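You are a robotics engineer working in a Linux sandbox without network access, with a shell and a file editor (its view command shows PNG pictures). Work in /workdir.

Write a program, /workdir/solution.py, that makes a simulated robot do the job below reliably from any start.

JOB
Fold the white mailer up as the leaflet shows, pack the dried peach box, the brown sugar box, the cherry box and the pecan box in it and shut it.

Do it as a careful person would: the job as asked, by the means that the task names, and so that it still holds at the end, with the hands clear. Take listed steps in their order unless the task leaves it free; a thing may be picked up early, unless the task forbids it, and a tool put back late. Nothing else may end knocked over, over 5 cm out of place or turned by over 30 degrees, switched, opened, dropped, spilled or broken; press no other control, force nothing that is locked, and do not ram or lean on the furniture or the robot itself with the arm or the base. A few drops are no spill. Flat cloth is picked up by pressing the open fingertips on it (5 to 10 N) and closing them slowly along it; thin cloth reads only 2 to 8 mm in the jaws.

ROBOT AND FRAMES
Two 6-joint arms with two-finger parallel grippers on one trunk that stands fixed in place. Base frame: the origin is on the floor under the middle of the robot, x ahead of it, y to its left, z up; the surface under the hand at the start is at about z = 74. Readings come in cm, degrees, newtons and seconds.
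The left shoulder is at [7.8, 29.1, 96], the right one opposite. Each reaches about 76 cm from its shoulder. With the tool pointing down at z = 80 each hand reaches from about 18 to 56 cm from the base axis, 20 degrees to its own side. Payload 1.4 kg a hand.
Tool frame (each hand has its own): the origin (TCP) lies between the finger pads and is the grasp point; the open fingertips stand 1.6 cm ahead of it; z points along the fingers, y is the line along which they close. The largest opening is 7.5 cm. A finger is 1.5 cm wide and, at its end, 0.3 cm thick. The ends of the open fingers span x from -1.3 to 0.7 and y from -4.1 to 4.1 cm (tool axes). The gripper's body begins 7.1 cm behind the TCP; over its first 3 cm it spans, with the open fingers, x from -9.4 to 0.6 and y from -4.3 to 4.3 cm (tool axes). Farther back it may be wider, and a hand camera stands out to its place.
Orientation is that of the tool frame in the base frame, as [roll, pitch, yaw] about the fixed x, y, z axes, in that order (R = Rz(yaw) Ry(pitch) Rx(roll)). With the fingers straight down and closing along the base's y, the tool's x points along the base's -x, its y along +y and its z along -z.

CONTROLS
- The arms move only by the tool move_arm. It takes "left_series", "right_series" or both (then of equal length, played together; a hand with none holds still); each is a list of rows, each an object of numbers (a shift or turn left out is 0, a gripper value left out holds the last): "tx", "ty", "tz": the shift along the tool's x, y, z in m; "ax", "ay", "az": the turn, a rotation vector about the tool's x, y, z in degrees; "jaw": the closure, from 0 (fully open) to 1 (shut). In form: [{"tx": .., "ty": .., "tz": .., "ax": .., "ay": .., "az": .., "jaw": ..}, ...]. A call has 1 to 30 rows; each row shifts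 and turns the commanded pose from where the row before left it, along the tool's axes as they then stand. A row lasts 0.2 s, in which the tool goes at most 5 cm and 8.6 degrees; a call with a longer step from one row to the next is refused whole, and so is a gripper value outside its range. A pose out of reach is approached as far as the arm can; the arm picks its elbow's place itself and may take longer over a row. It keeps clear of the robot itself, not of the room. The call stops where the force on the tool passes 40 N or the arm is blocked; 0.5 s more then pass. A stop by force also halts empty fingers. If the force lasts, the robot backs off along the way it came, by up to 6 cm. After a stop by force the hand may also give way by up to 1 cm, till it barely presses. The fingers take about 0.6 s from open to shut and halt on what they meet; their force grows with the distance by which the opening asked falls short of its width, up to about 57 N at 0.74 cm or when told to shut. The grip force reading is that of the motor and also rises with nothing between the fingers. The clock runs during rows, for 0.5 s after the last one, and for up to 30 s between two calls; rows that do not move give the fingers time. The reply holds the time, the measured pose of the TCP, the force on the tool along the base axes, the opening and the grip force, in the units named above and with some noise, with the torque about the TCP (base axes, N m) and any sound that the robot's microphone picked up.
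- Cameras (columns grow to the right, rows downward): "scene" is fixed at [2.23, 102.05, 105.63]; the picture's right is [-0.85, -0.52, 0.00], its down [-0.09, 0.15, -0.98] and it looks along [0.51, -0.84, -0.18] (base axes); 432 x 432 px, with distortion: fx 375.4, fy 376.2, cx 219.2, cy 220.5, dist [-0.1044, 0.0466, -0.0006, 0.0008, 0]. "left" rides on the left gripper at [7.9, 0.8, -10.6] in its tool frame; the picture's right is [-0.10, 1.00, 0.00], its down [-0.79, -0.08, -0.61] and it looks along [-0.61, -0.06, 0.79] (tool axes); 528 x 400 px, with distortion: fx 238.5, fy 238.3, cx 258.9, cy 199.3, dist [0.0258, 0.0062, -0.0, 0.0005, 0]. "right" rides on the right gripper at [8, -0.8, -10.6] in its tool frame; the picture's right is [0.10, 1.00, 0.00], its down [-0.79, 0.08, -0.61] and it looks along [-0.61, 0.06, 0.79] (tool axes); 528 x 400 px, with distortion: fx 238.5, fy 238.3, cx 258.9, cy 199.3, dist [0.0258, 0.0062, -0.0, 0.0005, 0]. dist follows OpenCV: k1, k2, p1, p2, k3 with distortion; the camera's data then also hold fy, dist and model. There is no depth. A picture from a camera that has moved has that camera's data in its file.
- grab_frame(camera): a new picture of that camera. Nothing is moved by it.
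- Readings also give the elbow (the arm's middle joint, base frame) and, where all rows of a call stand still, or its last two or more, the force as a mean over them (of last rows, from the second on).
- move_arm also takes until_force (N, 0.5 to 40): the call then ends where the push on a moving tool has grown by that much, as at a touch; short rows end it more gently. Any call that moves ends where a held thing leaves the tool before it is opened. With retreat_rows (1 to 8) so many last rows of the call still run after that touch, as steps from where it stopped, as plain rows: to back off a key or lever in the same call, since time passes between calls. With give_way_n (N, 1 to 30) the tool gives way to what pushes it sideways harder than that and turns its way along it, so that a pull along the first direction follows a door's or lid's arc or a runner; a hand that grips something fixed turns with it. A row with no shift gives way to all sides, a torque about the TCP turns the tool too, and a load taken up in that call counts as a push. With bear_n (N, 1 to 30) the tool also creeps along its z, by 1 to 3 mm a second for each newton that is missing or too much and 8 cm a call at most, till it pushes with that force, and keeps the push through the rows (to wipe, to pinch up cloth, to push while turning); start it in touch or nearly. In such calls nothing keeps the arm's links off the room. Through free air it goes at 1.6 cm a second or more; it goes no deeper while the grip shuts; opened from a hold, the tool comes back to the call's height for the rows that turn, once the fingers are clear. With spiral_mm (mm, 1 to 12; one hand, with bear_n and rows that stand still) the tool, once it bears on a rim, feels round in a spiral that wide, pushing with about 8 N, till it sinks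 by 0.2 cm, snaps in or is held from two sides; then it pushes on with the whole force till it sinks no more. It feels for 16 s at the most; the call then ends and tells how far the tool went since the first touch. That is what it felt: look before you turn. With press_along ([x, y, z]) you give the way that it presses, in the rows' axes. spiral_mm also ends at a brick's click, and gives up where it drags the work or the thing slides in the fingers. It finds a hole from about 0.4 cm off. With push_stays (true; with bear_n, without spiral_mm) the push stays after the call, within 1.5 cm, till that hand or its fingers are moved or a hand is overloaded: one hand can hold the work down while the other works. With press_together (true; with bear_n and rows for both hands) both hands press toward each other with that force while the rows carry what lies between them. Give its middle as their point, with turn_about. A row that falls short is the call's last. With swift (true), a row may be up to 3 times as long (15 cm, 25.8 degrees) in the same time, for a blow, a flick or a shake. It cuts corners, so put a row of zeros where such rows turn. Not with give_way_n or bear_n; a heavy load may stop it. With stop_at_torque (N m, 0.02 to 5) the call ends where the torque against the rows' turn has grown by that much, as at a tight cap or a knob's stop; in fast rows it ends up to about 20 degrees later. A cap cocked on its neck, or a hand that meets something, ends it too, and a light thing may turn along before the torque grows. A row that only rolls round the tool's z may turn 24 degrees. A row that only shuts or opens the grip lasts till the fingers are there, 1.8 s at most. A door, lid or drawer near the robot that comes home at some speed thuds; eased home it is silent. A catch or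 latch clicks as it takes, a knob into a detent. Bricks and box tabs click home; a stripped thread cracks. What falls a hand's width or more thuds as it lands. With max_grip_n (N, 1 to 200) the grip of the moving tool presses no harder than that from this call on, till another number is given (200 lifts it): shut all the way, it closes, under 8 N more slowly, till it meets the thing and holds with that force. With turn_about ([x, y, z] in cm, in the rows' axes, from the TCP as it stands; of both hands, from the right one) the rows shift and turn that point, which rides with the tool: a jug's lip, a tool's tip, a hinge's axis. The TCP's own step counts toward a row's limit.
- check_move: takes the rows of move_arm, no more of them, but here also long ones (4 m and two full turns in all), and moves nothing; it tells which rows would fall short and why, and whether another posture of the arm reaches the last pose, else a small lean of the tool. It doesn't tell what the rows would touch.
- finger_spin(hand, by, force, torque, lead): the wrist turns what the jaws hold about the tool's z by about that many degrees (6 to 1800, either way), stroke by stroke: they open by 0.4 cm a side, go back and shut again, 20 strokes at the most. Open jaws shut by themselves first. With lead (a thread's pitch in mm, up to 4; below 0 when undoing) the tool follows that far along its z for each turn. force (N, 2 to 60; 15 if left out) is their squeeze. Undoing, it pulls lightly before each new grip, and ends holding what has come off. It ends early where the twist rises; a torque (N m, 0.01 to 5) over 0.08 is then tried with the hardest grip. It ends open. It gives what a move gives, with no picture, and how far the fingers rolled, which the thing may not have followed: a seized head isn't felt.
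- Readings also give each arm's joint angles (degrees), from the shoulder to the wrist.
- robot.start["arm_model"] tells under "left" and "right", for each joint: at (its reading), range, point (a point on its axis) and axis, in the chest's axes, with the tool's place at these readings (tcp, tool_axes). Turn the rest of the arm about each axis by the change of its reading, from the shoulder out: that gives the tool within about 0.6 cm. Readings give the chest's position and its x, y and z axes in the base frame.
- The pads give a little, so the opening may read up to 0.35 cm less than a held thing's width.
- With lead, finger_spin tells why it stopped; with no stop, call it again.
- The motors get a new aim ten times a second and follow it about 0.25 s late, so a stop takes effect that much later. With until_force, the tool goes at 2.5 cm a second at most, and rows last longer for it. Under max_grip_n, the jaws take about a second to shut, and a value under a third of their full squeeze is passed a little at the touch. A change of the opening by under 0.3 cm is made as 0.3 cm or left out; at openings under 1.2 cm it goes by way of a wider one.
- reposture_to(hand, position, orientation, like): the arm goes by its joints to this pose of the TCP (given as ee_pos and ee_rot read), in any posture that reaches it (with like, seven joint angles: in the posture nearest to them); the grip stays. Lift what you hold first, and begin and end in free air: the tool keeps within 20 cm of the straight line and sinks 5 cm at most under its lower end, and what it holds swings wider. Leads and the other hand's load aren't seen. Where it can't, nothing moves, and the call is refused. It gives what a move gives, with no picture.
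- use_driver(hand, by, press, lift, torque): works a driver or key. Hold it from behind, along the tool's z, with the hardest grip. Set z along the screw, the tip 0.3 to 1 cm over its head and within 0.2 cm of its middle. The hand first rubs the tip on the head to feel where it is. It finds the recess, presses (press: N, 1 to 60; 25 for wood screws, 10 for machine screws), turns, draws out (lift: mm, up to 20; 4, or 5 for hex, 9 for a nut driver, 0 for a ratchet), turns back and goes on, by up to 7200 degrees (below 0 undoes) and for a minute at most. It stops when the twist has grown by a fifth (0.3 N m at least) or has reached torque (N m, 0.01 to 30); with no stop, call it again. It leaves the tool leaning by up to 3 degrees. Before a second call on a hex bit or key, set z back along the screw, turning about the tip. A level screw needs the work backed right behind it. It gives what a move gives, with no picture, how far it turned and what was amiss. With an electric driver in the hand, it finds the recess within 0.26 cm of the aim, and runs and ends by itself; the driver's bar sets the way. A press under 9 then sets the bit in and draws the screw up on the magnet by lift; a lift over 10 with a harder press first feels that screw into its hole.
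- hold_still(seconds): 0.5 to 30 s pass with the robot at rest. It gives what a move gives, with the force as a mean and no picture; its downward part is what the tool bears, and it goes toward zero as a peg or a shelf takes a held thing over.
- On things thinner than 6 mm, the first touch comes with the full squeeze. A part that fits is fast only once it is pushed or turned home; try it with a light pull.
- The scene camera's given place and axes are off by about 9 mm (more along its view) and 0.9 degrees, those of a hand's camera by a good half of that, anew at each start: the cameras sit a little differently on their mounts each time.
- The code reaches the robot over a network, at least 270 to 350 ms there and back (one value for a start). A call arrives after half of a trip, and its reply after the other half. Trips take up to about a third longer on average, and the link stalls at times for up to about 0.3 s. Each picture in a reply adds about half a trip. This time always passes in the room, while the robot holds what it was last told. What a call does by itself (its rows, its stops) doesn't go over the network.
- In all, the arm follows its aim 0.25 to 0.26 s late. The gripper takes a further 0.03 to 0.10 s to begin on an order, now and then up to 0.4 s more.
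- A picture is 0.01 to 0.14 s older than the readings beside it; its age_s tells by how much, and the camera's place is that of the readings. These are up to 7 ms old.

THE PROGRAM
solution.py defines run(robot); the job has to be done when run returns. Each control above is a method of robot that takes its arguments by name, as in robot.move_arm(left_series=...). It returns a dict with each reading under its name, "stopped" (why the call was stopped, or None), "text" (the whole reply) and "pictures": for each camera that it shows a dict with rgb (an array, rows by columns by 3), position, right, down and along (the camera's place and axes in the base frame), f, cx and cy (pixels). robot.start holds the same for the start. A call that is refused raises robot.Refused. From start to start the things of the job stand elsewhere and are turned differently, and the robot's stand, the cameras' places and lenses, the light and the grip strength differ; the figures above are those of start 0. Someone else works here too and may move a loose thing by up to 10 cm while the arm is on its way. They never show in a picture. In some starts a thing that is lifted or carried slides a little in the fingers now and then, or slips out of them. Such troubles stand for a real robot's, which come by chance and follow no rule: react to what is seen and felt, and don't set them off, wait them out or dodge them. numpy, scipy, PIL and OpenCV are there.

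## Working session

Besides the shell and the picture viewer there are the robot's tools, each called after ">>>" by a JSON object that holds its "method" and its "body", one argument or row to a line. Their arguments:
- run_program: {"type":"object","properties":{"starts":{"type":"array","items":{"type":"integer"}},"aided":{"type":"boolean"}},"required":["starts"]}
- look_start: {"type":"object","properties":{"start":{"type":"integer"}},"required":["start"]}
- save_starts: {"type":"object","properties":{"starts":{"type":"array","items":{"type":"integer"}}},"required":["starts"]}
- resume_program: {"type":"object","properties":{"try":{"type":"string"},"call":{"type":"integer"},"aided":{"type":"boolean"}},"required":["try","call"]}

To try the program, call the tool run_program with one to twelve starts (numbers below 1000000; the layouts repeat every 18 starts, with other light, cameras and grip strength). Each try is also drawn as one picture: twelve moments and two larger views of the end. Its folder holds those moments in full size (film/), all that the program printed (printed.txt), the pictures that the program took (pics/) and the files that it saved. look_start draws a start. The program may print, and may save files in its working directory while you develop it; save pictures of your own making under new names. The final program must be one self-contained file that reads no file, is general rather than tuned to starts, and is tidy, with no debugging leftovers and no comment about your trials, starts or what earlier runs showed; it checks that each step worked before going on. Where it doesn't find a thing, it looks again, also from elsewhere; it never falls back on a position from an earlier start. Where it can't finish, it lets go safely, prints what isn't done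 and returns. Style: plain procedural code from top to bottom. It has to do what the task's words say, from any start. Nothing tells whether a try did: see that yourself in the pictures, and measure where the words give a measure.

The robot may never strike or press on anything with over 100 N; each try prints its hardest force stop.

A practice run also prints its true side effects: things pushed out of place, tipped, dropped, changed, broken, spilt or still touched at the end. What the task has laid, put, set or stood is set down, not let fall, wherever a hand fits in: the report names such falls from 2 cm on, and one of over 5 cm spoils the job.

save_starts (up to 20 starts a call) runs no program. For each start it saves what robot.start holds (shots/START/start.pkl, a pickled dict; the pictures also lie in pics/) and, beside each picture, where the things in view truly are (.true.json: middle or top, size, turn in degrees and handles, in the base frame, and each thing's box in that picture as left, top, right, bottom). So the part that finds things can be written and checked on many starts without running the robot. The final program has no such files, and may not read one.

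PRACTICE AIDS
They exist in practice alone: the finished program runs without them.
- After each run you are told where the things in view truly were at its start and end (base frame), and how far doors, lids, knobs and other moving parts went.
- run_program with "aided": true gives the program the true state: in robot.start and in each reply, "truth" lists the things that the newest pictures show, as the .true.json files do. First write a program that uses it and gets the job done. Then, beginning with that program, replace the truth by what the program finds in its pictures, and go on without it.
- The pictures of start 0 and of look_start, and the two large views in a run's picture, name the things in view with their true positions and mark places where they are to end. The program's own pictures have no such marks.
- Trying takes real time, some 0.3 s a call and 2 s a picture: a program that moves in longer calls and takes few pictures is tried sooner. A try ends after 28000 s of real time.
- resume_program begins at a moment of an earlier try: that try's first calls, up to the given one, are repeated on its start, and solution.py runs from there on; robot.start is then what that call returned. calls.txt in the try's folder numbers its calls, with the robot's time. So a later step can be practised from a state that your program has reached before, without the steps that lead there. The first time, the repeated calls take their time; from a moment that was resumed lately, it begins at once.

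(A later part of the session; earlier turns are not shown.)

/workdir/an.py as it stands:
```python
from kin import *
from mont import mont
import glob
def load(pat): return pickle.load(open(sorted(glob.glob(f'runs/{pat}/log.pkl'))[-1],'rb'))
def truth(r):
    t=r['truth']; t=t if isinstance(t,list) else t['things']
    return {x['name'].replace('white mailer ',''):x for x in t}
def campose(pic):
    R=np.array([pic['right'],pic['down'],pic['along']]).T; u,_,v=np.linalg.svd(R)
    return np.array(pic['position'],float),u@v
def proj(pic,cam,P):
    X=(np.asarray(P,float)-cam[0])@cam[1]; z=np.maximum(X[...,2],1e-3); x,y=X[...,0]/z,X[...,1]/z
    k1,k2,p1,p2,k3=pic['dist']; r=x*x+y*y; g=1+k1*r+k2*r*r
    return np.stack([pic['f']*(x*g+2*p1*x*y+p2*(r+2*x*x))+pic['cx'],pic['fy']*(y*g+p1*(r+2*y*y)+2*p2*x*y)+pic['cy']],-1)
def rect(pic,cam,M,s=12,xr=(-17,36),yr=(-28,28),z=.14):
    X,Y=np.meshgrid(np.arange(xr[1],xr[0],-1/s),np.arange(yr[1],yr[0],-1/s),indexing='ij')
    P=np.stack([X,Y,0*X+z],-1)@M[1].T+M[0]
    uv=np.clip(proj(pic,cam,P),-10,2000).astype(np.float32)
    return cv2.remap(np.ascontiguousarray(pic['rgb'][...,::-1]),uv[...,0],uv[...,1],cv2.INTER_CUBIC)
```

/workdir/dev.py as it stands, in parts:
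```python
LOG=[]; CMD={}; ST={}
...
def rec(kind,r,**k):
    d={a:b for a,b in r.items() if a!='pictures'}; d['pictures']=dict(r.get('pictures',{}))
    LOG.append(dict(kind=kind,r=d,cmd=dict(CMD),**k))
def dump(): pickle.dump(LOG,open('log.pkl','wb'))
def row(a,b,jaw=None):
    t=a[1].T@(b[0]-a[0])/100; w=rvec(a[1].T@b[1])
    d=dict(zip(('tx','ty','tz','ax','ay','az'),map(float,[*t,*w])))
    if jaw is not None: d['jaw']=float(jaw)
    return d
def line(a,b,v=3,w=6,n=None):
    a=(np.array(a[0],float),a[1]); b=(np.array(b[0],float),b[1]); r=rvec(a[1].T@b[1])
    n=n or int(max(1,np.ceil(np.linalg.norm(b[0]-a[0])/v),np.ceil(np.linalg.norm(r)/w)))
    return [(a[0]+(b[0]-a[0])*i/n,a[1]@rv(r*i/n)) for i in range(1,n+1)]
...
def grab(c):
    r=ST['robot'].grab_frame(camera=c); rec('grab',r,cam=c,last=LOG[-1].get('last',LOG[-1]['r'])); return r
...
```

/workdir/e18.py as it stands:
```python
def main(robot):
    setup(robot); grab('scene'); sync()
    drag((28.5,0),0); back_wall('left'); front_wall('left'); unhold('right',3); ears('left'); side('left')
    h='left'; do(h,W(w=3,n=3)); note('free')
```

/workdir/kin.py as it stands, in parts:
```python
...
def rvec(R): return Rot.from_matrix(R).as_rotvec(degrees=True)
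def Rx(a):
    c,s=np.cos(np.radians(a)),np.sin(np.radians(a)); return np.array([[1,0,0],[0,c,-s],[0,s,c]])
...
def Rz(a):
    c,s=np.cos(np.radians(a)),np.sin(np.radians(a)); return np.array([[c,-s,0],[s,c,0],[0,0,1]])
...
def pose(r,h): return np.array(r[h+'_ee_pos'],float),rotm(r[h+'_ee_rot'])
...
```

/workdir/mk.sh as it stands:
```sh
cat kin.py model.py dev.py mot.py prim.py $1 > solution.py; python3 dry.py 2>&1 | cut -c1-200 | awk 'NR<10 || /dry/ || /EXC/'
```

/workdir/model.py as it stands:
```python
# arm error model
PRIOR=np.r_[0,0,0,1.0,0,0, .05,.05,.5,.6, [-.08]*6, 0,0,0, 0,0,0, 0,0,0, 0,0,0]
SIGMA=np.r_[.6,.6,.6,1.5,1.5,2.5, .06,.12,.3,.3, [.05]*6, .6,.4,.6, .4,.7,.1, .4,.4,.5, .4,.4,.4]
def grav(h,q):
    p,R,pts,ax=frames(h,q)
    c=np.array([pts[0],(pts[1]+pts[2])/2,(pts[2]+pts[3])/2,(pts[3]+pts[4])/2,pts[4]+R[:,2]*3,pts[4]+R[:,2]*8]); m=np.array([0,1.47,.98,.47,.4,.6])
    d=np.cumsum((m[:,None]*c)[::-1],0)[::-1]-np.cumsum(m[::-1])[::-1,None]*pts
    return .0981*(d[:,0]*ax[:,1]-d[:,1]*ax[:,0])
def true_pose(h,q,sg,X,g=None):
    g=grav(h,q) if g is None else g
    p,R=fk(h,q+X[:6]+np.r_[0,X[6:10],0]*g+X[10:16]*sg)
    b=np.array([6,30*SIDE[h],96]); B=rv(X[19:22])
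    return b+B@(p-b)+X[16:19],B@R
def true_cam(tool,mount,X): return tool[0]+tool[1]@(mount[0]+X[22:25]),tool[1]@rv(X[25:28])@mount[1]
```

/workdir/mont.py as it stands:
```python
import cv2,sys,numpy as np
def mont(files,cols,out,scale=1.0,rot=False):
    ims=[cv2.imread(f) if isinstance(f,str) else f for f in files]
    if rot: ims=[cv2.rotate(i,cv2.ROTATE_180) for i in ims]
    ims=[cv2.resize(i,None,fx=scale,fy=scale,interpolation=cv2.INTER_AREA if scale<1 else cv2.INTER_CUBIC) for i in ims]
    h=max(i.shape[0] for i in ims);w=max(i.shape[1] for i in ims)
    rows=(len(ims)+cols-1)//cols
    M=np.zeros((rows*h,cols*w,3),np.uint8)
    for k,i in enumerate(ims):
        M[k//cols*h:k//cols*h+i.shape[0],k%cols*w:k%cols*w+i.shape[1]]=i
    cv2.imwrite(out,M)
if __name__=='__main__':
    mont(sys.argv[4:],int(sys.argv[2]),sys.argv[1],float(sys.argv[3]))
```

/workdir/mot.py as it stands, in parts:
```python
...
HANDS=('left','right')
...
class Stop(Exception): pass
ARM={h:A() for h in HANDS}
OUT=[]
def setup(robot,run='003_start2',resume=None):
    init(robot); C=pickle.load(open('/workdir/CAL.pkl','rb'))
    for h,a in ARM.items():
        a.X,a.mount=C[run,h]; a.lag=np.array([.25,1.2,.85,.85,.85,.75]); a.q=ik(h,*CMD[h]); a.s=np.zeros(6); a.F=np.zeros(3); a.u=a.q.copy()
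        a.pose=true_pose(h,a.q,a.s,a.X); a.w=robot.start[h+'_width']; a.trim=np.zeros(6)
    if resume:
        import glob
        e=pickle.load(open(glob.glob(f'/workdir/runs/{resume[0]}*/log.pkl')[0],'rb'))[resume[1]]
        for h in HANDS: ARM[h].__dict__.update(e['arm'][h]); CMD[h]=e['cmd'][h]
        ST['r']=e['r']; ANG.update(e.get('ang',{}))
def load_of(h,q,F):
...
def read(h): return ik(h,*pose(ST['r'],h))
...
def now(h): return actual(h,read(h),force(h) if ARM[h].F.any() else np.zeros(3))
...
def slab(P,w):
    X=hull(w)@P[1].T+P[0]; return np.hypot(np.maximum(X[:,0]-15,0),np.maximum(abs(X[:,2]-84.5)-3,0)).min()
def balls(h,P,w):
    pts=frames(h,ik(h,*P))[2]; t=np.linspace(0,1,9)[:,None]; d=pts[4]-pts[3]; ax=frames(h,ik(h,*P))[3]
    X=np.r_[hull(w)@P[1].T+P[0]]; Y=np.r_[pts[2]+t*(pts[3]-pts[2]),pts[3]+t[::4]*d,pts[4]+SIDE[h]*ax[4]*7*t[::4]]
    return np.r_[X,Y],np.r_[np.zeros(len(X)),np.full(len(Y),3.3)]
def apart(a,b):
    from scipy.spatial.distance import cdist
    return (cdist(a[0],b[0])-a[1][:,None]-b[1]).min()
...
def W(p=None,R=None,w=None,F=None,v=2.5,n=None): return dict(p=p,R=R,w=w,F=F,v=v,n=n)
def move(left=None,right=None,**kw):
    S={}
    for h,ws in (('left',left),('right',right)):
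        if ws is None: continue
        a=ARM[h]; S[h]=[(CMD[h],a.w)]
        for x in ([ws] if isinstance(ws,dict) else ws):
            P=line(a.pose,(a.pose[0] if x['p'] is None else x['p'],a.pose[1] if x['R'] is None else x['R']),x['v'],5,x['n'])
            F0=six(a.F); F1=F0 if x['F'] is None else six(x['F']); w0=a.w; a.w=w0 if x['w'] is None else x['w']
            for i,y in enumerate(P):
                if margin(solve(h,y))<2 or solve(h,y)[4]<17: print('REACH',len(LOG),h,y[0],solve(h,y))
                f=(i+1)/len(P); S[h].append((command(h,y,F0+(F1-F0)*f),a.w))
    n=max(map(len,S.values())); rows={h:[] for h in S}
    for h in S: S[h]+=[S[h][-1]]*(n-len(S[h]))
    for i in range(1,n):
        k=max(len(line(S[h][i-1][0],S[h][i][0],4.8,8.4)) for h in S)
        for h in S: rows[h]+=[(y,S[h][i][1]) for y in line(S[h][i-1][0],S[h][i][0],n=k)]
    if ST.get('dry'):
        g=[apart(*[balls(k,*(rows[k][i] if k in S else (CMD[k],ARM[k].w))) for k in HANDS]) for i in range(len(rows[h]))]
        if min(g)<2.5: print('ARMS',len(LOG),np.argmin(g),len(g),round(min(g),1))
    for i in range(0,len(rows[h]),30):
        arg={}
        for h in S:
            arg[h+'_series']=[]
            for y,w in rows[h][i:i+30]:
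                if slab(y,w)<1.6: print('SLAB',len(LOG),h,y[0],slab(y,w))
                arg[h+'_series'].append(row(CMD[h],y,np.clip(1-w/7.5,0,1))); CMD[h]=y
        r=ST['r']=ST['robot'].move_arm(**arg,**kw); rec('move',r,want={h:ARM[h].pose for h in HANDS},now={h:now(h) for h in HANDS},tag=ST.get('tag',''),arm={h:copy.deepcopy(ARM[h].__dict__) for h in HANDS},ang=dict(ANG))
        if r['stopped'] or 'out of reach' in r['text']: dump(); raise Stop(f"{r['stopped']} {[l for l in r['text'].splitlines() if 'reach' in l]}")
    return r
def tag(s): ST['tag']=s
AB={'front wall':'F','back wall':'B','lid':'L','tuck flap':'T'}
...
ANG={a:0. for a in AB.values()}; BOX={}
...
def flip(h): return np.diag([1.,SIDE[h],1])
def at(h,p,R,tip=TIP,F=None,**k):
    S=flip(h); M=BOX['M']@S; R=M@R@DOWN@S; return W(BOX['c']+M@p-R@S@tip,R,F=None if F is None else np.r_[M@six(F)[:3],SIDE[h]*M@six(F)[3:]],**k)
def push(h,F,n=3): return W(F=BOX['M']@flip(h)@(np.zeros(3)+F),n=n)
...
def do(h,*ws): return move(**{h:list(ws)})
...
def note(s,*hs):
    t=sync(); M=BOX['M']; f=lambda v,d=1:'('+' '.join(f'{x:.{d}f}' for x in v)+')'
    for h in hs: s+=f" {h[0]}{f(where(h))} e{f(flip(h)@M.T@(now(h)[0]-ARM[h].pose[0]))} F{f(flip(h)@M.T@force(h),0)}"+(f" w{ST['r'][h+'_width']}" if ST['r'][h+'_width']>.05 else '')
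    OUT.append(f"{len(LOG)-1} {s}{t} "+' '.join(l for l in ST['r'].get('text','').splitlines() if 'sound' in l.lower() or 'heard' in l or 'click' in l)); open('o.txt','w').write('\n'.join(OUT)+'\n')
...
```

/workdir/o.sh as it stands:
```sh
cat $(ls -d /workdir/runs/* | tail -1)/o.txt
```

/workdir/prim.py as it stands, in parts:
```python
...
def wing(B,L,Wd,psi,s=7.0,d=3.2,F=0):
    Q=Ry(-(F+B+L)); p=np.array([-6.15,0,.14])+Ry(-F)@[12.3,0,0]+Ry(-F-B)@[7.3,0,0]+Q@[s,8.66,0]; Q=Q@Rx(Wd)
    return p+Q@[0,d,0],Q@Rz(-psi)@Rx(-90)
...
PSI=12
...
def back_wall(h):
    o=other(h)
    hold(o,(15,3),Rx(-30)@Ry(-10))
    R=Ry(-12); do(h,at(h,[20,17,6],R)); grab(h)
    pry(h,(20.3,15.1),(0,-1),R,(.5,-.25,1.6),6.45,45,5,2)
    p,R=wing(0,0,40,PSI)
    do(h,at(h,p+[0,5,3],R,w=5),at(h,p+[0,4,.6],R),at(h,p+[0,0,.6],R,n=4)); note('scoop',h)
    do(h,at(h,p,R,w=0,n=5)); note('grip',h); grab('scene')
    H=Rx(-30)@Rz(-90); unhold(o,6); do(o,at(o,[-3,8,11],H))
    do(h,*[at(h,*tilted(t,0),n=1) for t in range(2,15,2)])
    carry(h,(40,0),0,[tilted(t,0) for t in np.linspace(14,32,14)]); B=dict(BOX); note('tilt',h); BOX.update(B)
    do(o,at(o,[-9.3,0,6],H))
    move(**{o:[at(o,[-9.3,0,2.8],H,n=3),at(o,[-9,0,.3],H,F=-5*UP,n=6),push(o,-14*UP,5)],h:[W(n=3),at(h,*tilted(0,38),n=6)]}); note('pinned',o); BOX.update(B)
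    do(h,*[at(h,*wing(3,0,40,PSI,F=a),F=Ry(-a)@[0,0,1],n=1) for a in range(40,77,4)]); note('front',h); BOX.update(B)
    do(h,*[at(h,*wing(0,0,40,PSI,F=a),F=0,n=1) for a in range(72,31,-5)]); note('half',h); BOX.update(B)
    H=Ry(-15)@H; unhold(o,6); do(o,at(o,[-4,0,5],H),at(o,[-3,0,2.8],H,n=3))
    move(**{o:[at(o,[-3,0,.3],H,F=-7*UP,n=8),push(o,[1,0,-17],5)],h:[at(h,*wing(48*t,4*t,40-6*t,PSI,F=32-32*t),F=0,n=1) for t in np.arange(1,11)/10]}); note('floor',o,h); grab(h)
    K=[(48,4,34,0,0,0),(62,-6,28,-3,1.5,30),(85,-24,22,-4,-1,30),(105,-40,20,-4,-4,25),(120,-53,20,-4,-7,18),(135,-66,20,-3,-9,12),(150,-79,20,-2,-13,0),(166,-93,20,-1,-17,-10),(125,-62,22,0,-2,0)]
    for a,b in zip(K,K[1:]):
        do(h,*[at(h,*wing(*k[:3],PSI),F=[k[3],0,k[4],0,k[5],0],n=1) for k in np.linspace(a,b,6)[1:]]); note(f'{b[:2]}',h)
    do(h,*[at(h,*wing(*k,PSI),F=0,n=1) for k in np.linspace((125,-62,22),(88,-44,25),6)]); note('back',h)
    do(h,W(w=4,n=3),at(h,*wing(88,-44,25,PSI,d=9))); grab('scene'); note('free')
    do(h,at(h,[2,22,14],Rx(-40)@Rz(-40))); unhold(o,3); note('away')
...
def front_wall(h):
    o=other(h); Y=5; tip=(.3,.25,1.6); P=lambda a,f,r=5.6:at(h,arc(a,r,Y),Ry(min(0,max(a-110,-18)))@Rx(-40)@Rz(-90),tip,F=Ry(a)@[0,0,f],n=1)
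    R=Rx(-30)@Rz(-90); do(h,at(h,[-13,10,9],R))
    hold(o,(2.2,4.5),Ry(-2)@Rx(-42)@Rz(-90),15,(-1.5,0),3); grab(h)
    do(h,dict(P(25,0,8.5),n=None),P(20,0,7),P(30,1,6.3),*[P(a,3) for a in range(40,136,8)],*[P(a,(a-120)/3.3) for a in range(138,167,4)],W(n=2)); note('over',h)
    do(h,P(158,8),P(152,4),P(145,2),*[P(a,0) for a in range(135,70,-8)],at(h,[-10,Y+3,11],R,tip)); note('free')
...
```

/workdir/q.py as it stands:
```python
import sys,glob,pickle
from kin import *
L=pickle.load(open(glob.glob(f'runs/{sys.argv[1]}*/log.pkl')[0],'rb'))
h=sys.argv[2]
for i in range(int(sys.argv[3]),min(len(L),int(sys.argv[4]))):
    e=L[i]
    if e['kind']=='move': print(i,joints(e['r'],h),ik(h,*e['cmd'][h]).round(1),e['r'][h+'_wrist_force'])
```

```bash
cd /workdir; sh o.sh
```

```text
3 drag M[30.4, 0.5, 74.1] -2 t0 
4 drag M[28.4, 0.1, 74.2] 0 t0 
5 dragged M[28.3, 0.0, 74.2] 0 t0 
10 touch4 l(20.5 15.4 0.1) e(-0.2 0.0 0.0) F(0 -6 -5) 
12 load l(20.6 15.3 0.2) e(0.0 -0.0 0.1) F(0 -5 -6) 
13 pry l(20.6 14.1 3.9) e(0.0 0.6 -0.7) F(-1 -6 0) lW=36 
14 free lW=14 
15 scoop l(20.0 11.5 2.3) e(-0.4 0.4 -0.5) F(0 -1 0) w4.97 lW=16 
16 grip l(20.1 11.2 2.3) e(-0.3 0.2 0.1) F(0 -1 -0) w0.2 lW=40 M[28.3, 0.1, 74.2] 0 t0 
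21 tilt l(16.7 10.4 19.2) e(-0.2 0.2 -0.6) F(1 -1 -0) w0.2 B=2 L=3 lW=32 rfe=4 M[37.9, -0.3, 80.9] 4 t26 
23 pinned r(-7.4 -0.3 0.6) e(0.5 -0.2 0.3) F(-0 -0 -14) F=32 B=6 L=-0 lW=40 rfe=1 M[39.0, 0.0, 77.5] 1 t32 
24 front l(2.5 11.3 25.9) e(0.1 0.4 -0.6) F(-1 -1 1) w0.2 F=72 B=5 L=1 lO=1 rO=2 M[35.5, 0.1, 80.0] 2 t72 
25 half l(16.1 11.3 15.4) e(-0.3 0.3 -0.6) F(-1 0 1) w0.2 F=29 B=1 lO=2 M[39.2, -0.1, 77.2] 1 t29 
28 floor r(-3.1 -0.4 0.5) e(-0.2 -0.3 0.2) F(2 -0 -18) l(14.0 11.7 11.4) e(-0.0 0.3 -0.8) F(-0 -0 1) w0.2 F=31 B=41 L=10 lO=0 lW=35 rO=0 M[39.9, -0.1, 74.1] 0 t0 
30 (62, -6) l(12.3 11.7 12.6) e(0.0 0.2 -0.5) F(-6 1 3) w0.2 B=58 L=-2 lW=30 
31 (85, -24) l(10.3 11.7 13.6) e(0.9 0.2 -0.5) F(-8 2 0) w0.2 B=72 L=-10 lW=24 M[39.9, -0.1, 74.1] 1 t0 
32 (105, -40) l(7.7 11.7 14.1) e(1.4 0.1 0.1) F(-9 3 -3) w0.2 B=85 L=-15 lW=22 M[39.9, 0.0, 74.1] 1 t0 
33 (120, -53) l(5.9 11.8 14.2) e(1.6 0.1 0.8) F(-8 2 -8) w0.2 B=97 L=-24 lW=22 
34 (135, -66) l(4.3 11.8 13.9) e(1.7 0.2 1.6) F(-6 1 -10) w0.2 B=107 L=-30 lW=21 
35 (150, -79) l(1.0 11.8 11.3) e(-0.0 0.2 0.5) F(-1 -3 -16) w0.2 B=144 L=-71 lbe=-16 lW=19 rbe=-16 
36 (166, -93) l(-0.4 11.8 9.3) e(-0.5 0.1 0.3) F(1 -4 -20) w0.2 B=161 L=-87 lbe=-75 rbe=-75 
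37 (125, -62) l(4.1 11.7 13.1) e(0.0 0.1 0.2) F(-0 -0 -2) w0.2 B=120 L=-56 lbe=-37 lW=22 rbe=-37 
38 back l(10.7 11.7 13.2) e(0.2 0.1 -0.1) F(-2 1 0) w0.2 B=81 L=-36 lW=26 
EXC 39 Stop('None ["left hand out of reach, approached as far as the arm can: row 1 (row 1: the arm can\'t take that pose from this posture; short by 0.0 cm and 3.0 degrees)"]') main:318>back_wall:280>do:202>move:179
```

```bash
cd /workdir; python3 q.py 046 left 37 40; python3 q.py 043 left 25 30; python3 - <<'E'
from an import *
for run,ii in (('046',(38,39)),('043',(26,29))):
  L=load(run+'*')
  for i in ii:
    e=L[i]; p,R=pose(e['r'],'left'); print(i,p-e['cmd']['left'][0],rvec(e['cmd']['left'][1].T@R),e['r']['t'])
  print(L[i]['r']['text'][:700])
E
tail -2 runs/046*/calls.txt | cut -c1-600
```

```text
37 [  4.   22.6 125.8 -12.2  27.5 -19.1] [  3.8  23.1 124.7  -9.6  27.8 -18.4] [-2.4, 1.4, 0.6]
38 [  3.4  39.   92.6  20.   29.  -16. ] [  3.2  41.   90.3  23.2  29.2 -15.1] [-6.2, -0.5, 0.7]
39 [  3.4  39.   92.3  20.8  29.  -16. ] [ -3.7  35.7  89.4  39.3  25.1 -30.7] [-0.3, 0.1, 0.6]
25 [32.4 30.3 98.2 33.7 95.8 28.5] [ 30.6  35.8 101.5  27.8  95.8  28.3] [-3.8, -3.9, 23.5]
26 [32.1 29.8 98.7 33.5 95.6 27.8] [ 30.3  35.2 102.   27.2  95.7  28. ] [-3.6, -4.2, 23.7]
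29 [ 31.4  28.9  98.6  37.7 100.2  26.1] [30.2 27.6 92.4 44.5 95.7 27.9] [-0.4, 0.9, 1.3]
38 [ 0.03 -0.16  0.64] [-0.1  -1.24  3.49] 95.0
39 [ 1.59 -5.2  -3.14] [-0.98  0.76 -0.79] 97.1
t: 97.1
left_ee_pos: [50.09, 13.39, 88.23]
left_ee_rot: [-124.9, 41.5, 166.3]
left_wrist_force: [-0.3, 0.1, 0.6]
left_wrist_torque: [-0.03, 0.03, -0.01]
left_width: 4.0
left_gripper_force: 0.2
left_joint angles: [3.4, 39.0, 0.0, 92.3, 20.8, 29.0, -16.0]
left_elbow: [24.59, 28.89, 116.5]
left hand out of reach, approached as far as the arm can: row 1 (row 1: the arm can't take that pose from this posture; short by 0.0 cm and 3.0 degrees)
right_ee_pos: [35.38, -0.29, 75.7]
right_ee_rot: [-164.9, 31.2, -86.6]
right_wrist_force: [-2.7, -0.5, 23.1]
right_wrist_torque: [0.05, 0.0, 0.04]
right_width: 0.0
right_gripper_force: 39.8
right_joint angles: [44.5, 33.1, 0.0, 123.8, -9.4, 78.2, -41.2]
right
26 [-0.06 -1.5   4.81] [ 1.68 -1.98  1.64] 216.2
29 [-0.51  0.99 -3.44] [-4.01 -1.44  2.94] 219.8
t: 219.8
left_ee_pos: [40.83, 9.95, 84.58]
left_ee_rot: [177.5, 17.7, 175.7]
left_wrist_force: [-0.4, 0.9, 1.3]
left_wrist_torque: [0.18, 0.08, -0.04]
left_width: 2.98
left_gripper_force: 0.4
left_joint angles: [31.4, 28.9, 0.0, 98.6, 37.7, 100.2, 26.1]
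left_elbow: [18.59, 22.3, 119.11]
left hand out of reach, approached as far as the arm can: row 1 (row 1: the arm can't take that pose from this posture; short by 0.0 cm and 4.0 degrees)
right_ee_pos: [42.27, -4.98, 75.46]
right_ee_rot: [176.4, 41.6, -95.8]
right_wrist_force: [0.0, -1.3, 20.8]
right_wrist_torque: [0.07, -0.08, 0.01]
right_width: 0.0
right_gripper_force: 39.9
right_joint angles: [25.2, 42.4, 0.0, 106.2, 10.2, 53.1, -53.2]
righ
38 95.0 s move_arm
39 97.1 s move_arm
```

```bash
cd /workdir; cat >> mot.py <<'E'
def release(h,w):
    a=ARM[h]; m=pose(ST['r'],h); Q=[CMD[h]]+line(CMD[h],m,1,2); CMD[h]=m
    r=ST['r']=ST['robot'].move_arm(**{h+'_series':[row(x,y) for x,y in zip(Q,Q[1:])]+[{'tx':0.},{'jaw':1-w/7.5}]})
    if 'out of reach' in r['text']: CMD[h]=pose(r,h); OUT.append('release short')
    a.q=a.u=read(h); a.s=np.zeros(6); a.F=np.zeros(3); a.pose=now(h); a.w=w
    rec('move',r,arm={h:copy.deepcopy(ARM[h].__dict__) for h in HANDS},ang=dict(ANG))
E
python3 - <<'E'
s=open('prim.py').read()
s=s.replace("(62,-6,28,-3,1.5,30),(85,-24,22,-4,-1,30),(105,-40,20,-4,-4,25),(120,-53,20,-4,-7,18),(135,-66,20,-3,-9,12)","(62,-6,28,-4,1.5,40),(85,-24,22,-5.5,-3,45),(105,-40,20,-6,-6,40),(120,-53,20,-5,-8,28),(135,-66,20,-3.5,-10,14)").replace("push(o,[1,0,-17],5)","push(o,[2.5,0,-17],5)")
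s=s.replace("do(h,W(w=4,n=3),at(h,*wing(88,-44,25,PSI,d=9)))","release(h,4); do(h,at(h,*wing(88,-44,25,PSI,d=9)))")
open('prim.py','w').write(s)
E
sed -i "s/do(h,W(w=3,n=3))/release(h,3)/" e18.py; sh mk.sh e18.py
```

```text
ARMS 43 10 11 1.7
dry ok 85
```

>>> {"method": "run_program", "body": {
  "starts": [2],
  "aided": true
}}

```text
start 2: the program ran to its end; ended at 157 s after 60 calls; force stops 0; side effects: gift is still touched; gift left back ear is still touched; picture: runs/047_start2/film.png
truly, at the start (base frame, cm): white mailer middle [39.0, 1.5, 74.1], turned -98.0 degrees; dried peach box middle [56.1, 38.4, 75.2], turned -106.0 degrees; white mailer inside top [39.4, 1.5, 74.3], turned -98.0 degrees; brown sugar box middle [49.1, -33.2, 75.2], turned 78.0 degrees; cherry box middle [35.1, 34.0, 75.0], turned 117.0 degrees; pecan box middle [29.1, -28.4, 75.0], turned 1.0 degrees; white mailer left front ear middle [31.1, 15.0, 74.1], turned to -0.0 degrees (shut 90.0, open 0.0); white mailer right front ear middle [27.8, -9.3, 74.1], turned to -0.0 degrees (shut 90.0, open 0.0); white mailer left outer wall middle [40.9, 14.9, 74.1], turned to 0.0 degrees (shut 90.0, open 0.0); white mailer left wall top middle [41.4, 18.8, 74.1], turned to 0.0 degrees (shut 90.0, open 0.0); white mailer front wall middle [29.4, 2.8, 74.1], turned to 0.0 degrees (shut 90.0, open 0.0); white mailer left inner wall middle [41.9, 22.7, 74.1], turned to 0.0 degrees (shut 90.0, open 0.0); white mailer right outer wall middle [37.2, -11.9, 74.1], turned to -0.0 degrees (shut 90.0, open 0.0); white mailer right wall top middle [36.7, -15.8, 74.1], turned to 0.0 degrees (shut 90.0, open 0.0); white mailer right inner wall middle [36.2, -19.7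, 74.1], turned to 0.0 degrees (shut 90.0, open 0.0); white mailer left back ear middle [50.3, 12.4, 74.1], turned to 0.0 degrees (shut 90.0, open 0.0)
truly, at the end (base frame, cm): white mailer middle [41.2, -0.4, 74.1], turned -94.0 degrees; dried peach box middle [56.1, 38.4, 75.2], turned -106.0 degrees; white mailer inside top [41.6, -0.5, 74.3], turned -94.0 degrees; cherry box middle [35.1, 34.0, 75.0], turned 117.0 degrees; pecan box middle [29.1, -28.4, 75.0], turned 1.0 degrees; white mailer left back ear middle [48.4, 11.3, 77.7], turned to -5.7 degrees (shut 90.0, open 0.0); white mailer front wall middle [34.6, 0.1, 77.7], turned to 81.7 degrees (shut 90.0, open 0.0); white mailer back wall middle [47.2, -0.9, 77.8], turned to 91.8 degrees (shut 90.0, open 0.0); white mailer left outer wall middle [42.2, 13.0, 74.2], turned to 0.0 degrees (shut 90.0, open 0.0); white mailer left wall top middle [42.5, 17.0, 74.2], turned to 0.1 degrees (shut 90.0, open 0.0); white mailer left lid wing middle [51.3, 10.1, 86.6], turned to 21.0 degrees (shut 90.0, open 0.0); white mailer right outer wall middle [40.2, -13.9, 74.2], turned to 0.0 degrees (shut 90.0, open 0.0); white mailer left inner wall middle [42.8, 20.9, 74.2], turned to 0.0 degrees (shut 90.0, open 0.0); white mailer right front ear middle [32.0, -11.4, 77.4], turned to -38.3 degrees (shut 90.0, open 0.0); white mailer right back ear middle [48.0, -12.7, 77.7], turned to -37.3 degrees (shut 90.0, open 0.0); white mailer left front ear middle [38.0, 9.6, 78.0], turned to 85.2 degrees (shut 90.0, open 0.0)
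truly, parts that move: white mailer left front ear turns from 90 (shut) to 0 (open) degrees: -0 at the start, -77.9 to 164.8 on the way, 85.2 at the end; white mailer right front ear turns from 90 (shut) to 0 (open) degrees: -0 at the start, -77.9 to 4.3 on the way, -38.3 at the end; white mailer left outer wall turns from 90 (shut) to 0 (open) degrees: 0 at the start, 0 to 1.6 on the way, 0 at the end; white mailer left wall top turns from 90 (shut) to 0 (open) degrees: 0 at the start, 0 to 0.1 on the way, 0.1 at the end; white mailer front wall turns from 90 (shut) to 0 (open) degrees: 0 at the start, 0 to 161.5 on the way, 81.7 at the end; white mailer left inner wall turns from 90 (shut) to 0 (open) degrees: 0 at the start, 0 to 0 on the way, 0 at the end; white mailer right outer wall turns from 90 (shut) to 0 (open) degrees: -0 at the start, -0 to 2 on the way, 0 at the end; white mailer right wall top turns from 90 (shut) to 0 (open) degrees: 0 at the start, -0.1 to 0.5 on the way, 0.5 at the end
```

```bash
cd /workdir; sh o.sh | tail -n +14
```

```text
28 floor r(-3.0 -0.5 0.6) e(-0.1 -0.2 0.3) F(4 -0 -19) l(14.2 11.5 11.4) e(-0.0 0.2 -0.8) F(0 -0 1) w0.2 F=31 B=42 L=8 lO=1 lW=35 rO=0 M[39.9, -0.2, 74.1] 1 t0 
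30 (62, -6) l(12.2 11.5 12.7) e(-0.0 0.0 -0.5) F(-7 2 4) w0.2 B=60 L=-4 lW=30 
31 (85, -24) l(9.8 11.7 13.7) e(0.6 0.0 -0.4) F(-11 3 -2) w0.2 B=76 L=-14 lW=24 
32 (105, -40) l(6.1 11.8 13.7) e(-0.1 0.1 -0.2) F(-9 2 -5) w0.2 B=104 L=-39 lW=22 
33 (120, -53) l(2.9 11.8 11.8) e(-1.3 0.1 -1.5) F(-6 1 -6) w0.2 B=135 L=-72 lbe=-1 lO=0 lW=22 rbe=-1 
34 (135, -66) l(1.9 11.8 11.5) e(-0.5 0.1 -0.7) F(-4 1 -8) w0.2 B=140 lbe=-8 rbe=-8 
35 (150, -79) l(0.8 11.8 10.7) e(-0.3 0.1 -0.1) F(-2 -0 -13) w0.2 B=148 L=-76 lbe=-29 lW=20 rbe=-29 
36 (166, -93) l(-0.4 11.8 9.0) e(-0.5 0.1 0.1) F(0 -2 -17) w0.2 B=162 L=-88 lbe=-78 rbe=-78 
37 (125, -62) l(4.2 11.7 13.0) e(0.1 0.1 0.1) F(-1 1 -1) w0.2 B=119 L=-55 lbe=-38 lW=23 rbe=-38 
38 back l(10.7 11.7 13.2) e(0.2 0.2 -0.1) F(-2 1 1) w0.2 B=82 L=-35 lW=26 
41 free lW=21 
43 away L=-40 
47 over l(-2.9 4.4 2.5) e(-0.8 -0.3 0.7) F(5 1 -14) w3.95 F=162 lfe=-78 lbe=-38 rfe=-78 rbe=-38 M[40.7, -0.3, 74.1] -2 t0 
48 free F=86 L=-41 lfe=-38 rfe=-38 
54 ear l(-5.2 7.5 3.5) e(-0.4 0.1 -0.2) F(-1 -1 -0) w4.03 F=82 lfe=128 M[40.9, -0.3, 74.1] -3 t0 
55 pinch l(-6.0 5.7 3.5) e(-0.3 0.3 -0.4) F(-0 -1 -0) w1.6 F=85 lfe=165 
56 open l(-7.4 6.1 3.4) e(0.0 0.2 -0.1) F(-0 -1 -1) w7.33 F=82 lfe=145 
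57 free lfe=85 
EXC 60 Stop('stopped in row 5 (left hand): the held thing left the tool; the commanded pose is now the measured one []') main:324>ears:306>do:202>move:179
```

```bash
cd /workdir; python3 q.py 047 right 56 61; python3 q.py 047 left 58 61;  python3 - <<'E'
from an import *
L=load('047*')
print(L[60]['r']['text'][-600:]); print(L[60]['r']['left_width'])
E
```

```text
56 [ 32.1  38.8 109.1  11.4  63.2 -47.7] [ 32.2  44.8 111.7  16.   67.4 -48.3] [-2.9, -2.3, 20.4]
57 [ 32.1  38.8 109.1  11.4  63.1 -47.7] [ 32.2  44.8 111.7  16.   67.4 -48.3] [-2.4, -2.9, 20.1]
58 [ 32.   38.8 109.   11.4  63.2 -47.7] [ 32.2  44.8 111.7  16.   67.4 -48.3] [-1.3, -2.2, 20.9]
60 [ 31.9  38.3 108.9  11.3  63.  -47.8] [ 32.2  44.8 111.7  16.   67.4 -48.3] [-1.3, -0.8, 4.7]
58 [ 2.8 65.3 71.8 43.  39.4 82. ] [ 3.9 63.9 71.2 41.5 38.1 83.7] [7.6, 5.5, -2.8]
60 [ 0.7 60.2 82.5 40.6 39.4 77.7] [ 9.9 51.1 98.4 20.2 39.7 92.5] [-0.1, 0.3, -0.9]
.7]
left_elbow: [30.9, 29.72, 109.1]
right_ee_pos: [39.73, -3.55, 76.23]
right_ee_rot: [179.2, 34.0, -95.3]
right_wrist_force: [-1.3, -0.8, 4.7]
right_wrist_torque: [-0.05, -0.1, 0.02]
right_width: 0.0
right_gripper_force: 39.6
right_joint angles: [31.9, 38.3, 0.0, 108.9, 11.3, 63.0, -47.8]
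right_elbow: [21.58, -20.29, 116.7]
left joints allow a turn about the tool's z of: [200.0, -40.0]
chest position: [-0.02, -0.0, 96.0]
chest axes: [[1.0, 0.0, 0.0001], [0.0, 1.0, 0.0], [-0.0001, 0.0, 1.0]]
stopped in row 5 (left hand): the held thing left the tool; the commanded pose is now the measured one
0.4
```

```bash
cd /workdir; python3 - <<'E'
s=open('mot.py').read()
a=s.index("    n=max(map(len,S.values())); rows"); b=s.index("def tag(s)")
s=s[:a]+'''    return send({h:S[h][1:] for h in S},**kw)
def send(S,**kw):
    import re
    n=max(map(len,S.values())); rows={h:[] for h in S}
    S={h:[(CMD[h],0)]+S[h]+[S[h][-1]]*(n-len(S[h])) for h in S}
    for i in range(1,n+1):
        k=max(len(line(S[h][i-1][0],S[h][i][0],4.8,8.4)) for h in S)
        for h in S: rows[h]+=[(y,S[h][i][1]) for y in line(S[h][i-1][0],S[h][i][0],n=k)]
    if ST.get('dry'):
        g=[apart(*[balls(k,*(rows[k][i] if k in S else (CMD[k],ARM[k].w))) for k in HANDS]) for i in range(len(rows[h]))]
        if min(g)<1.6: print('ARMS',len(LOG),np.argmin(g),len(g),round(min(g),1))
    for i in range(0,len(rows[h]),30):
        arg={}
        for h in S:
            arg[h+'_series']=[]
            for y,w in rows[h][i:i+30]:
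                if slab(y,w)<1.6: print('SLAB',len(LOG),h,y[0],slab(y,w))
                arg[h+'_series'].append(row(CMD[h],y,np.clip(1-w/7.5,0,1))); CMD[h]=y
        r=ST['r']=ST['robot'].move_arm(**arg,**kw); rec('move',r,want={h:ARM[h].pose for h in HANDS},now={h:now(h) for h in HANDS},tag=ST.get('tag',''),arm={h:copy.deepcopy(ARM[h].__dict__) for h in HANDS},ang=dict(ANG),box=dict(BOX))
        if 'left the tool' in (r['stopped'] or ''):
            k=i+int(re.search(r'row (\\d+)',r['stopped'])[1])-1; OUT.append('left the tool')
            rest={h:rows[h][k:] if h in S else [(CMD[h],ARM[h].w)] for h in HANDS}
            for h in HANDS: CMD[h]=pose(r,h); rest[h]=rest[h][:1]*2+rest[h]
            return send(rest,**kw)
        if r['stopped'] or 'out of reach' in r['text']: dump(); raise Stop(f"{r['stopped']} {[l for l in r['text'].splitlines() if 'reach' in l]}")
    return r
'''+s[b:]
s=s.replace("ANG.update(e.get('ang',{}))","ANG.update(e.get('ang',{})); BOX.update(e.get('box',{}))")
open('mot.py','w').write(s)
s=open('prim.py').read()
s=s.replace("do(h,at(h,[-13,10,9],R))","do(h,at(h,[-13,10,9],R,w=0))")
open('prim.py','w').write(s)
E
sh mk.sh e18.py
```

```text
dry ok 85
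```

>>> {"method": "run_program", "body": {
  "starts": [2],
  "aided": true
}}

```text
start 2: the program ran to its end; ended at 216 s after 86 calls; force stops 0; side effects: gift is still touched; gift left inner is still touched; picture: runs/048_start2/film.png
truly, at the start (base frame, cm): white mailer middle [39.0, 1.5, 74.1], turned -98.0 degrees; dried peach box middle [56.1, 38.4, 75.2], turned -106.0 degrees; white mailer inside top [39.4, 1.5, 74.3], turned -98.0 degrees; brown sugar box middle [49.1, -33.2, 75.2], turned 78.0 degrees; cherry box middle [35.1, 34.0, 75.0], turned 117.0 degrees; pecan box middle [29.1, -28.4, 75.0], turned 1.0 degrees; white mailer left front ear middle [31.1, 15.0, 74.1], turned to -0.0 degrees (shut 90.0, open 0.0); white mailer right front ear middle [27.8, -9.3, 74.1], turned to -0.0 degrees (shut 90.0, open 0.0); white mailer left outer wall middle [40.9, 14.9, 74.1], turned to 0.0 degrees (shut 90.0, open 0.0); white mailer left wall top middle [41.4, 18.8, 74.1], turned to 0.0 degrees (shut 90.0, open 0.0); white mailer front wall middle [29.4, 2.8, 74.1], turned to 0.0 degrees (shut 90.0, open 0.0); white mailer left inner wall middle [41.9, 22.7, 74.1], turned to 0.0 degrees (shut 90.0, open 0.0); white mailer right outer wall middle [37.2, -11.9, 74.1], turned to -0.0 degrees (shut 90.0, open 0.0); white mailer right wall top middle [36.7, -15.8, 74.1], turned to 0.0 degrees (shut 90.0, open 0.0); white mailer right inner wall middle [36.2, -19.7, 74.1], turned to 0.0 degrees (shut 90.0, open 0.0); white mailer left back ear middle [50.3, 12.4, 74.1], turned to 0.0 degrees (shut 90.0, open 0.0)
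truly, at the end (base frame, cm): white mailer middle [40.4, -0.1, 74.1], turned -91.0 degrees; dried peach box middle [56.1, 38.4, 75.2], turned -106.0 degrees; white mailer inside top [40.8, -0.1, 74.3], turned -91.0 degrees; cherry box middle [35.1, 34.0, 75.0], turned 117.0 degrees; pecan box middle [29.1, -28.4, 75.0], turned 1.0 degrees; white mailer left wall top middle [40.7, 10.3, 81.5], turned to 84.3 degrees (shut 90.0, open 0.0); white mailer left inner wall middle [40.6, 6.4, 81.6], turned to 12.5 degrees (shut 90.0, open 0.0); white mailer left outer wall middle [40.7, 10.2, 77.8], turned to 82.5 degrees (shut 90.0, open 0.0); white mailer left front ear middle [36.9, 9.6, 78.0], turned to 88.2 degrees (shut 90.0, open 0.0); white mailer front wall middle [33.9, 0.1, 77.7], turned to 83.5 degrees (shut 90.0, open 0.0); white mailer back wall middle [47.1, -0.2, 77.8], turned to 81.8 degrees (shut 90.0, open 0.0); white mailer right outer wall middle [40.1, -13.6, 74.2], turned to 0.0 degrees (shut 90.0, open 0.0); white mailer left back ear middle [49.1, 11.3, 77.4], turned to -39.6 degrees (shut 90.0, open 0.0); white mailer right front ear middle [32.0, -11.6, 77.5], turned to -35.7 degrees (shut 90.0, open 0.0); white mailer right back ear middle [48.5, -12.0, 77.4], turned to -37.8 degrees (shut 90.0, open 0.0); white mailer left lid wing middle [52.4, 10.9, 85.4], turned to 21.5 degrees (shut 90.0, open 0.0)
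truly, parts that move: white mailer left front ear turns from 90 (shut) to 0 (open) degrees: -0 at the start, -69.7 to 164.7 on the way, 88.2 at the end; white mailer right front ear turns from 90 (shut) to 0 (open) degrees: -0 at the start, -69.7 to 4.3 on the way, -35.7 at the end; white mailer left outer wall turns from 90 (shut) to 0 (open) degrees: 0 at the start, 0 to 83.4 on the way, 82.5 at the end; white mailer left wall top turns from 90 (shut) to 0 (open) degrees: 0 at the start, 0 to 88.6 on the way, 84.3 at the end; white mailer front wall turns from 90 (shut) to 0 (open) degrees: 0 at the start, 0 to 159.8 on the way, 83.5 at the end; white mailer left inner wall turns from 90 (shut) to 0 (open) degrees: 0 at the start, 0 to 23.4 on the way, 12.5 at the end; white mailer right outer wall turns from 90 (shut) to 0 (open) degrees: -0 at the start, -0 to 2 on the way, 0 at the end; white mailer right wall top turns from 90 (shut) to 0 (open) degrees: 0 at the start, -0.1 to 0.5 on the way, 0.4 at the end
```

```bash
cd /workdir; sh o.sh | tail -n +24
```

```text
41 free lW=21 
43 away L=-40 
47 over l(-1.3 4.2 2.6) e(-0.3 -0.5 0.7) F(5 -0 -15) F=160 lfe=-70 rfe=-70 M[40.0, 0.0, 74.1] 1 t0 
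48 free F=83 lfe=-36 rfe=-36 
54 ear l(-4.9 7.7 3.5) e(-0.3 0.2 -0.2) F(1 -4 -1) w3.98 lfe=124 M[40.1, 0.0, 74.1] 1 t0 
55 pinch l(-6.0 5.9 3.5) e(-0.3 0.4 -0.3) F(-0 -2 -0) w1.55 F=85 lfe=165 
56 open l(-7.3 6.2 3.5) e(0.2 0.3 -0.0) F(0 -4 -1) w7.25 F=81 lfe=142 
57 free lfe=85 
left the tool
61 ear l(3.8 7.4 4.3) e(-0.1 0.1 0.2) F(1 -2 -1) w4.45 B=93 lbe=-6 M[40.4, -0.1, 74.1] -1 t0 
62 pinch l(6.2 6.1 4.0) e(0.5 0.7 0.0) F(0 -4 -1) w1.8 B=84 L=-45 lbe=-8 lW=29 
63 open l(6.5 5.7 3.6) e(-0.8 0.5 -0.6) F(2 -2 -0) w7.28 B=82 L=-57 lbe=-18 
64 free lW=22 
68 touch4 l(0.1 25.4 0.1) e(-0.4 0.3 0.0) F(1 -7 -6) 
70 load l(0.1 25.2 0.1) e(0.0 -0.2 -0.0) F(-0 -5 -5) 
71 pry l(0.1 22.1 6.4) e(0.0 -0.2 -0.2) F(-0 -5 -3) lt=36 lI=19 
72 free lt=13 lI=4 
73 under l(0.1 24.0 0.2) e(-0.3 0.2 -0.1) F(1 -1 -1) 
74 (16, 45, 5, 40, 1, 0) l(-0.3 20.4 6.9) e(0.0 0.2 0.1) F(0 -2 -1) lO=12 lt=34 lI=16 
75 (42, 55, 4.5, 35, 1, 0) l(-0.3 15.4 10.2) e(0.0 0.1 0.1) F(1 -2 -2) lO=33 lt=51 lI=17 
76 (75, 52, 4.5, 25, 1.2, 7.5) l(-0.4 12.3 10.2) e(-0.1 -0.3 0.2) F(1 -1 -3) w7.5 lbe=-27 lO=64 lt=53 lI=16 
77 (89, 66, 4.5, 10, 2, 7.5) l(-0.4 9.4 9.4) e(-0.1 -0.1 -0.1) F(0 -1 -4) w7.5 lfe=86 lbe=-34 lO=76 lt=67 
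78 (90, 92, 4.5, 0, 2.5, 7.5) l(-0.4 8.8 8.1) e(-0.1 0.1 0.1) F(0 -0 -4) w7.5 lfe=88 lbe=-34 lO=77 lt=81 lI=18 
79 (90, 115, 4.5, -4, 2.5, 5.3) l(-0.5 7.5 7.7) e(-0.1 -0.4 1.4) F(2 -0 -8) w5.4 F=82 lfe=98 lbe=-38 lO=82 lt=78 lI=23 
80 (90, 140, 4.5, -2, 2, 3.9) l(-0.6 8.0 7.8) e(-0.2 -0.3 3.2) F(4 -2 -17) w4.0 lfe=99 lO=82 lt=82 lI=17 
81 (90, 165, 4.5, 0, 1, 2) l(-0.5 8.8 7.9) e(-0.2 -0.3 4.5) F(6 -3 -22) w2.05 F=83 lfe=100 lt=86 lI=12 
82 (90, 180, 4.5, 0, 0, 0.6) l(-0.3 9.1 7.5) e(0.0 -0.3 4.4) F(6 -3 -23) w0.7 lfe=101 lt=88 lI=9 
85 shut l(-0.2 9.2 7.5) e(0.1 -0.2 4.4) F(6 -3 -23) F=84 lfe=102 lbe=-40 lO=83 lt=89 lI=9 
86 free lfe=88 lO=82 lt=84 lI=12 
```

```bash
cd /workdir; cat > e19.py <<'E'
def main(robot):
    setup(robot,resume=('048',57)); h='left'; R=Rx(-50)@Rz(83); s=-1
    def P(e,f,b=4.3,w=None,lean=0):
        n=np.array([s*np.cos(np.radians(e)),-np.sin(np.radians(e)),0]); p=np.array([s*(-6.15+lean+b*np.sin(np.radians(e))),9.5+b*np.cos(np.radians(e)),3.9])-.3*n
        w=max(0,s*p[0]+6.15-lean+np.interp(e,(90,125),(1.8,.3))) if w is None else w
        return at(h,p,R,(0,-s*(w/2+.1),1.6),w=w,F=f*n*[e<90,1,0],n=1)
    x=P(-68,0,5); do(h,W(x['p']+BOX['M']@flip(h)@[0,8,3],x['R'],w=0),W(x['p']+BOX['M']@flip(h)@[0,4,0]),dict(x,n=3)); note('at',h); grab('scene')
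    for e0 in range(-55,126,20):
        do(h,*[P(e,np.interp(e,(-30,0),(0,2)),w=0 if e<60 else None) for e in (e0,e0+10)]); note(f'ear{e0+10}',h)
    grab('scene')
E
sh mk.sh e19.py
```

```text
dry ok 14
```

>>> {"method": "resume_program", "body": {
  "try": "048_start2",
  "call": 57,
  "aided": true
}}

```text
start 2: the program ran to its end; ended at 170 s after 13 calls; force stops 0; side effects: gift is still touched; gift left dust is still touched; gift left back ear is still touched; picture: runs/049_start2/film.png
truly, at the start (base frame, cm): white mailer middle [39.0, 1.5, 74.1], turned -98.0 degrees; dried peach box middle [56.1, 38.4, 75.2], turned -106.0 degrees; white mailer inside top [39.4, 1.5, 74.3], turned -98.0 degrees; brown sugar box middle [49.1, -33.2, 75.2], turned 78.0 degrees; cherry box middle [35.1, 34.0, 75.0], turned 117.0 degrees; pecan box middle [29.1, -28.4, 75.0], turned 1.0 degrees; white mailer left front ear middle [31.1, 15.0, 74.1], turned to -0.0 degrees (shut 90.0, open 0.0); white mailer right front ear middle [27.8, -9.3, 74.1], turned to -0.0 degrees (shut 90.0, open 0.0); white mailer left outer wall middle [40.9, 14.9, 74.1], turned to 0.0 degrees (shut 90.0, open 0.0); white mailer left wall top middle [41.4, 18.8, 74.1], turned to 0.0 degrees (shut 90.0, open 0.0); white mailer front wall middle [29.4, 2.8, 74.1], turned to 0.0 degrees (shut 90.0, open 0.0); white mailer left inner wall middle [41.9, 22.7, 74.1], turned to 0.0 degrees (shut 90.0, open 0.0); white mailer right outer wall middle [37.2, -11.9, 74.1], turned to -0.0 degrees (shut 90.0, open 0.0); white mailer right wall top middle [36.7, -15.8, 74.1], turned to 0.0 degrees (shut 90.0, open 0.0); white mailer right inner wall middle [36.2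, -19.7, 74.1], turned to 0.0 degrees (shut 90.0, open 0.0); white mailer left back ear middle [50.3, 12.4, 74.1], turned to 0.0 degrees (shut 90.0, open 0.0)
truly, at the end (base frame, cm): white mailer middle [39.7, -0.3, 74.1], turned -88.0 degrees; dried peach box middle [56.1, 38.4, 75.2], turned -106.0 degrees; white mailer inside top [40.1, -0.3, 74.3], turned -88.0 degrees; brown sugar box middle [49.1, -33.2, 75.2], turned 78.0 degrees; cherry box middle [35.1, 34.0, 75.0], turned 117.0 degrees; pecan box middle [29.1, -28.4, 75.0], turned 1.0 degrees; white mailer left back ear middle [46.1, 12.1, 77.7], turned to -14.1 degrees (shut 90.0, open 0.0); white mailer front wall middle [33.0, -0.6, 77.7], turned to 81.2 degrees (shut 90.0, open 0.0); white mailer back wall middle [45.9, -0.1, 77.8], turned to 89.3 degrees (shut 90.0, open 0.0); white mailer left lid wing middle [49.0, 11.3, 86.5], turned to 23.3 degrees (shut 90.0, open 0.0); white mailer left front ear middle [35.4, 9.2, 78.0], turned to 85.0 degrees (shut 90.0, open 0.0); white mailer left outer wall middle [39.2, 13.2, 74.2], turned to 0.0 degrees (shut 90.0, open 0.0); white mailer right outer wall middle [40.3, -13.8, 74.2], turned to 0.0 degrees (shut 90.0, open 0.0); white mailer right front ear middle [31.9, -12.4, 77.4], turned to -35.9 degrees (shut 90.0, open 0.0); white mailer lid middle [50.2, 0.1, 85.7], turned to -44.2 degrees (shut 90.0, open 0.0); white mailer right back ear middle [48.1, -11.7, 77.6], turned to -37.8 degrees (shut 90.0, open 0.0)
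truly, parts that move: white mailer left front ear turns from 90 (shut) to 0 (open) degrees: -0 at the start, -69.7 to 164.7 on the way, 85 at the end; white mailer right front ear turns from 90 (shut) to 0 (open) degrees: -0 at the start, -69.7 to 4.3 on the way, -35.9 at the end; white mailer left outer wall turns from 90 (shut) to 0 (open) degrees: 0 at the start, 0 to 1.7 on the way, 0 at the end; white mailer left wall top turns from 90 (shut) to 0 (open) degrees: 0 at the start, 0 to 0 on the way, -0 at the end; white mailer front wall turns from 90 (shut) to 0 (open) degrees: 0 at the start, 0 to 159.8 on the way, 81.2 at the end; white mailer left inner wall turns from 90 (shut) to 0 (open) degrees: 0 at the start, 0 to 0 on the way, 0 at the end; white mailer right outer wall turns from 90 (shut) to 0 (open) degrees: -0 at the start, -0 to 2 on the way, 0 at the end; white mailer right wall top turns from 90 (shut) to 0 (open) degrees: 0 at the start, -0.1 to 0.5 on the way, 0.4 at the end
```

```bash
cd /workdir; sh o.sh
```

```text
1 at l(10.1 11.9 3.4) e(-0.7 0.7 -0.5) F(2 -3 -1) w2.67 B=82 lbe=-44 M[40.1, 0.0, 74.1] 0 t0 
3 ear-45 l(8.3 13.0 3.7) e(-0.8 0.5 -0.3) F(2 -3 -1) w1.02 lbe=-21 M[40.3, -0.1, 74.1] -1 t0 
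4 ear-25 l(7.1 13.4 3.9) e(-1.2 0.2 -0.0) F(3 -2 -1) w0.45 B=87 lbe=-10 
5 ear-5 l(6.3 13.5 3.9) e(-0.6 -0.2 -0.0) F(-1 0 0) w0.25 B=94 lbe=-5 
6 ear15 l(5.8 13.5 3.8) e(0.3 -0.3 -0.1) F(-4 2 1) w0.28 B=98 lfe=85 lbe=-3 
7 ear35 l(5.6 13.4 3.8) e(1.1 0.3 -0.1) F(-5 -1 0) w0.33 B=100 lbe=-1 M[40.2, -0.1, 74.1] 0 t0 
8 ear55 l(5.4 13.4 3.8) e(1.5 1.1 -0.1) F(-4 -6 -2) w0.33 M[39.7, -0.3, 74.1] 2 t0 
9 ear75 l(4.3 10.4 4.0) e(-0.7 -0.3 -0.2) F(-0 -0 1) w5.85 B=86 lbe=-11 
10 ear95 l(4.4 8.8 4.3) e(-0.4 -0.4 0.1) F(-0 -0 0) w5.85 B=84 lbe=-12 
11 ear115 l(4.3 7.6 4.4) e(-0.3 -0.1 0.3) F(1 -2 -1) w4.67 B=87 lbe=-9 
12 ear135 l(4.8 6.4 4.4) e(0.1 -0.1 0.4) F(-0 -1 -0) w3.67 B=90 L=-44 lbe=-14 lW=23 
```

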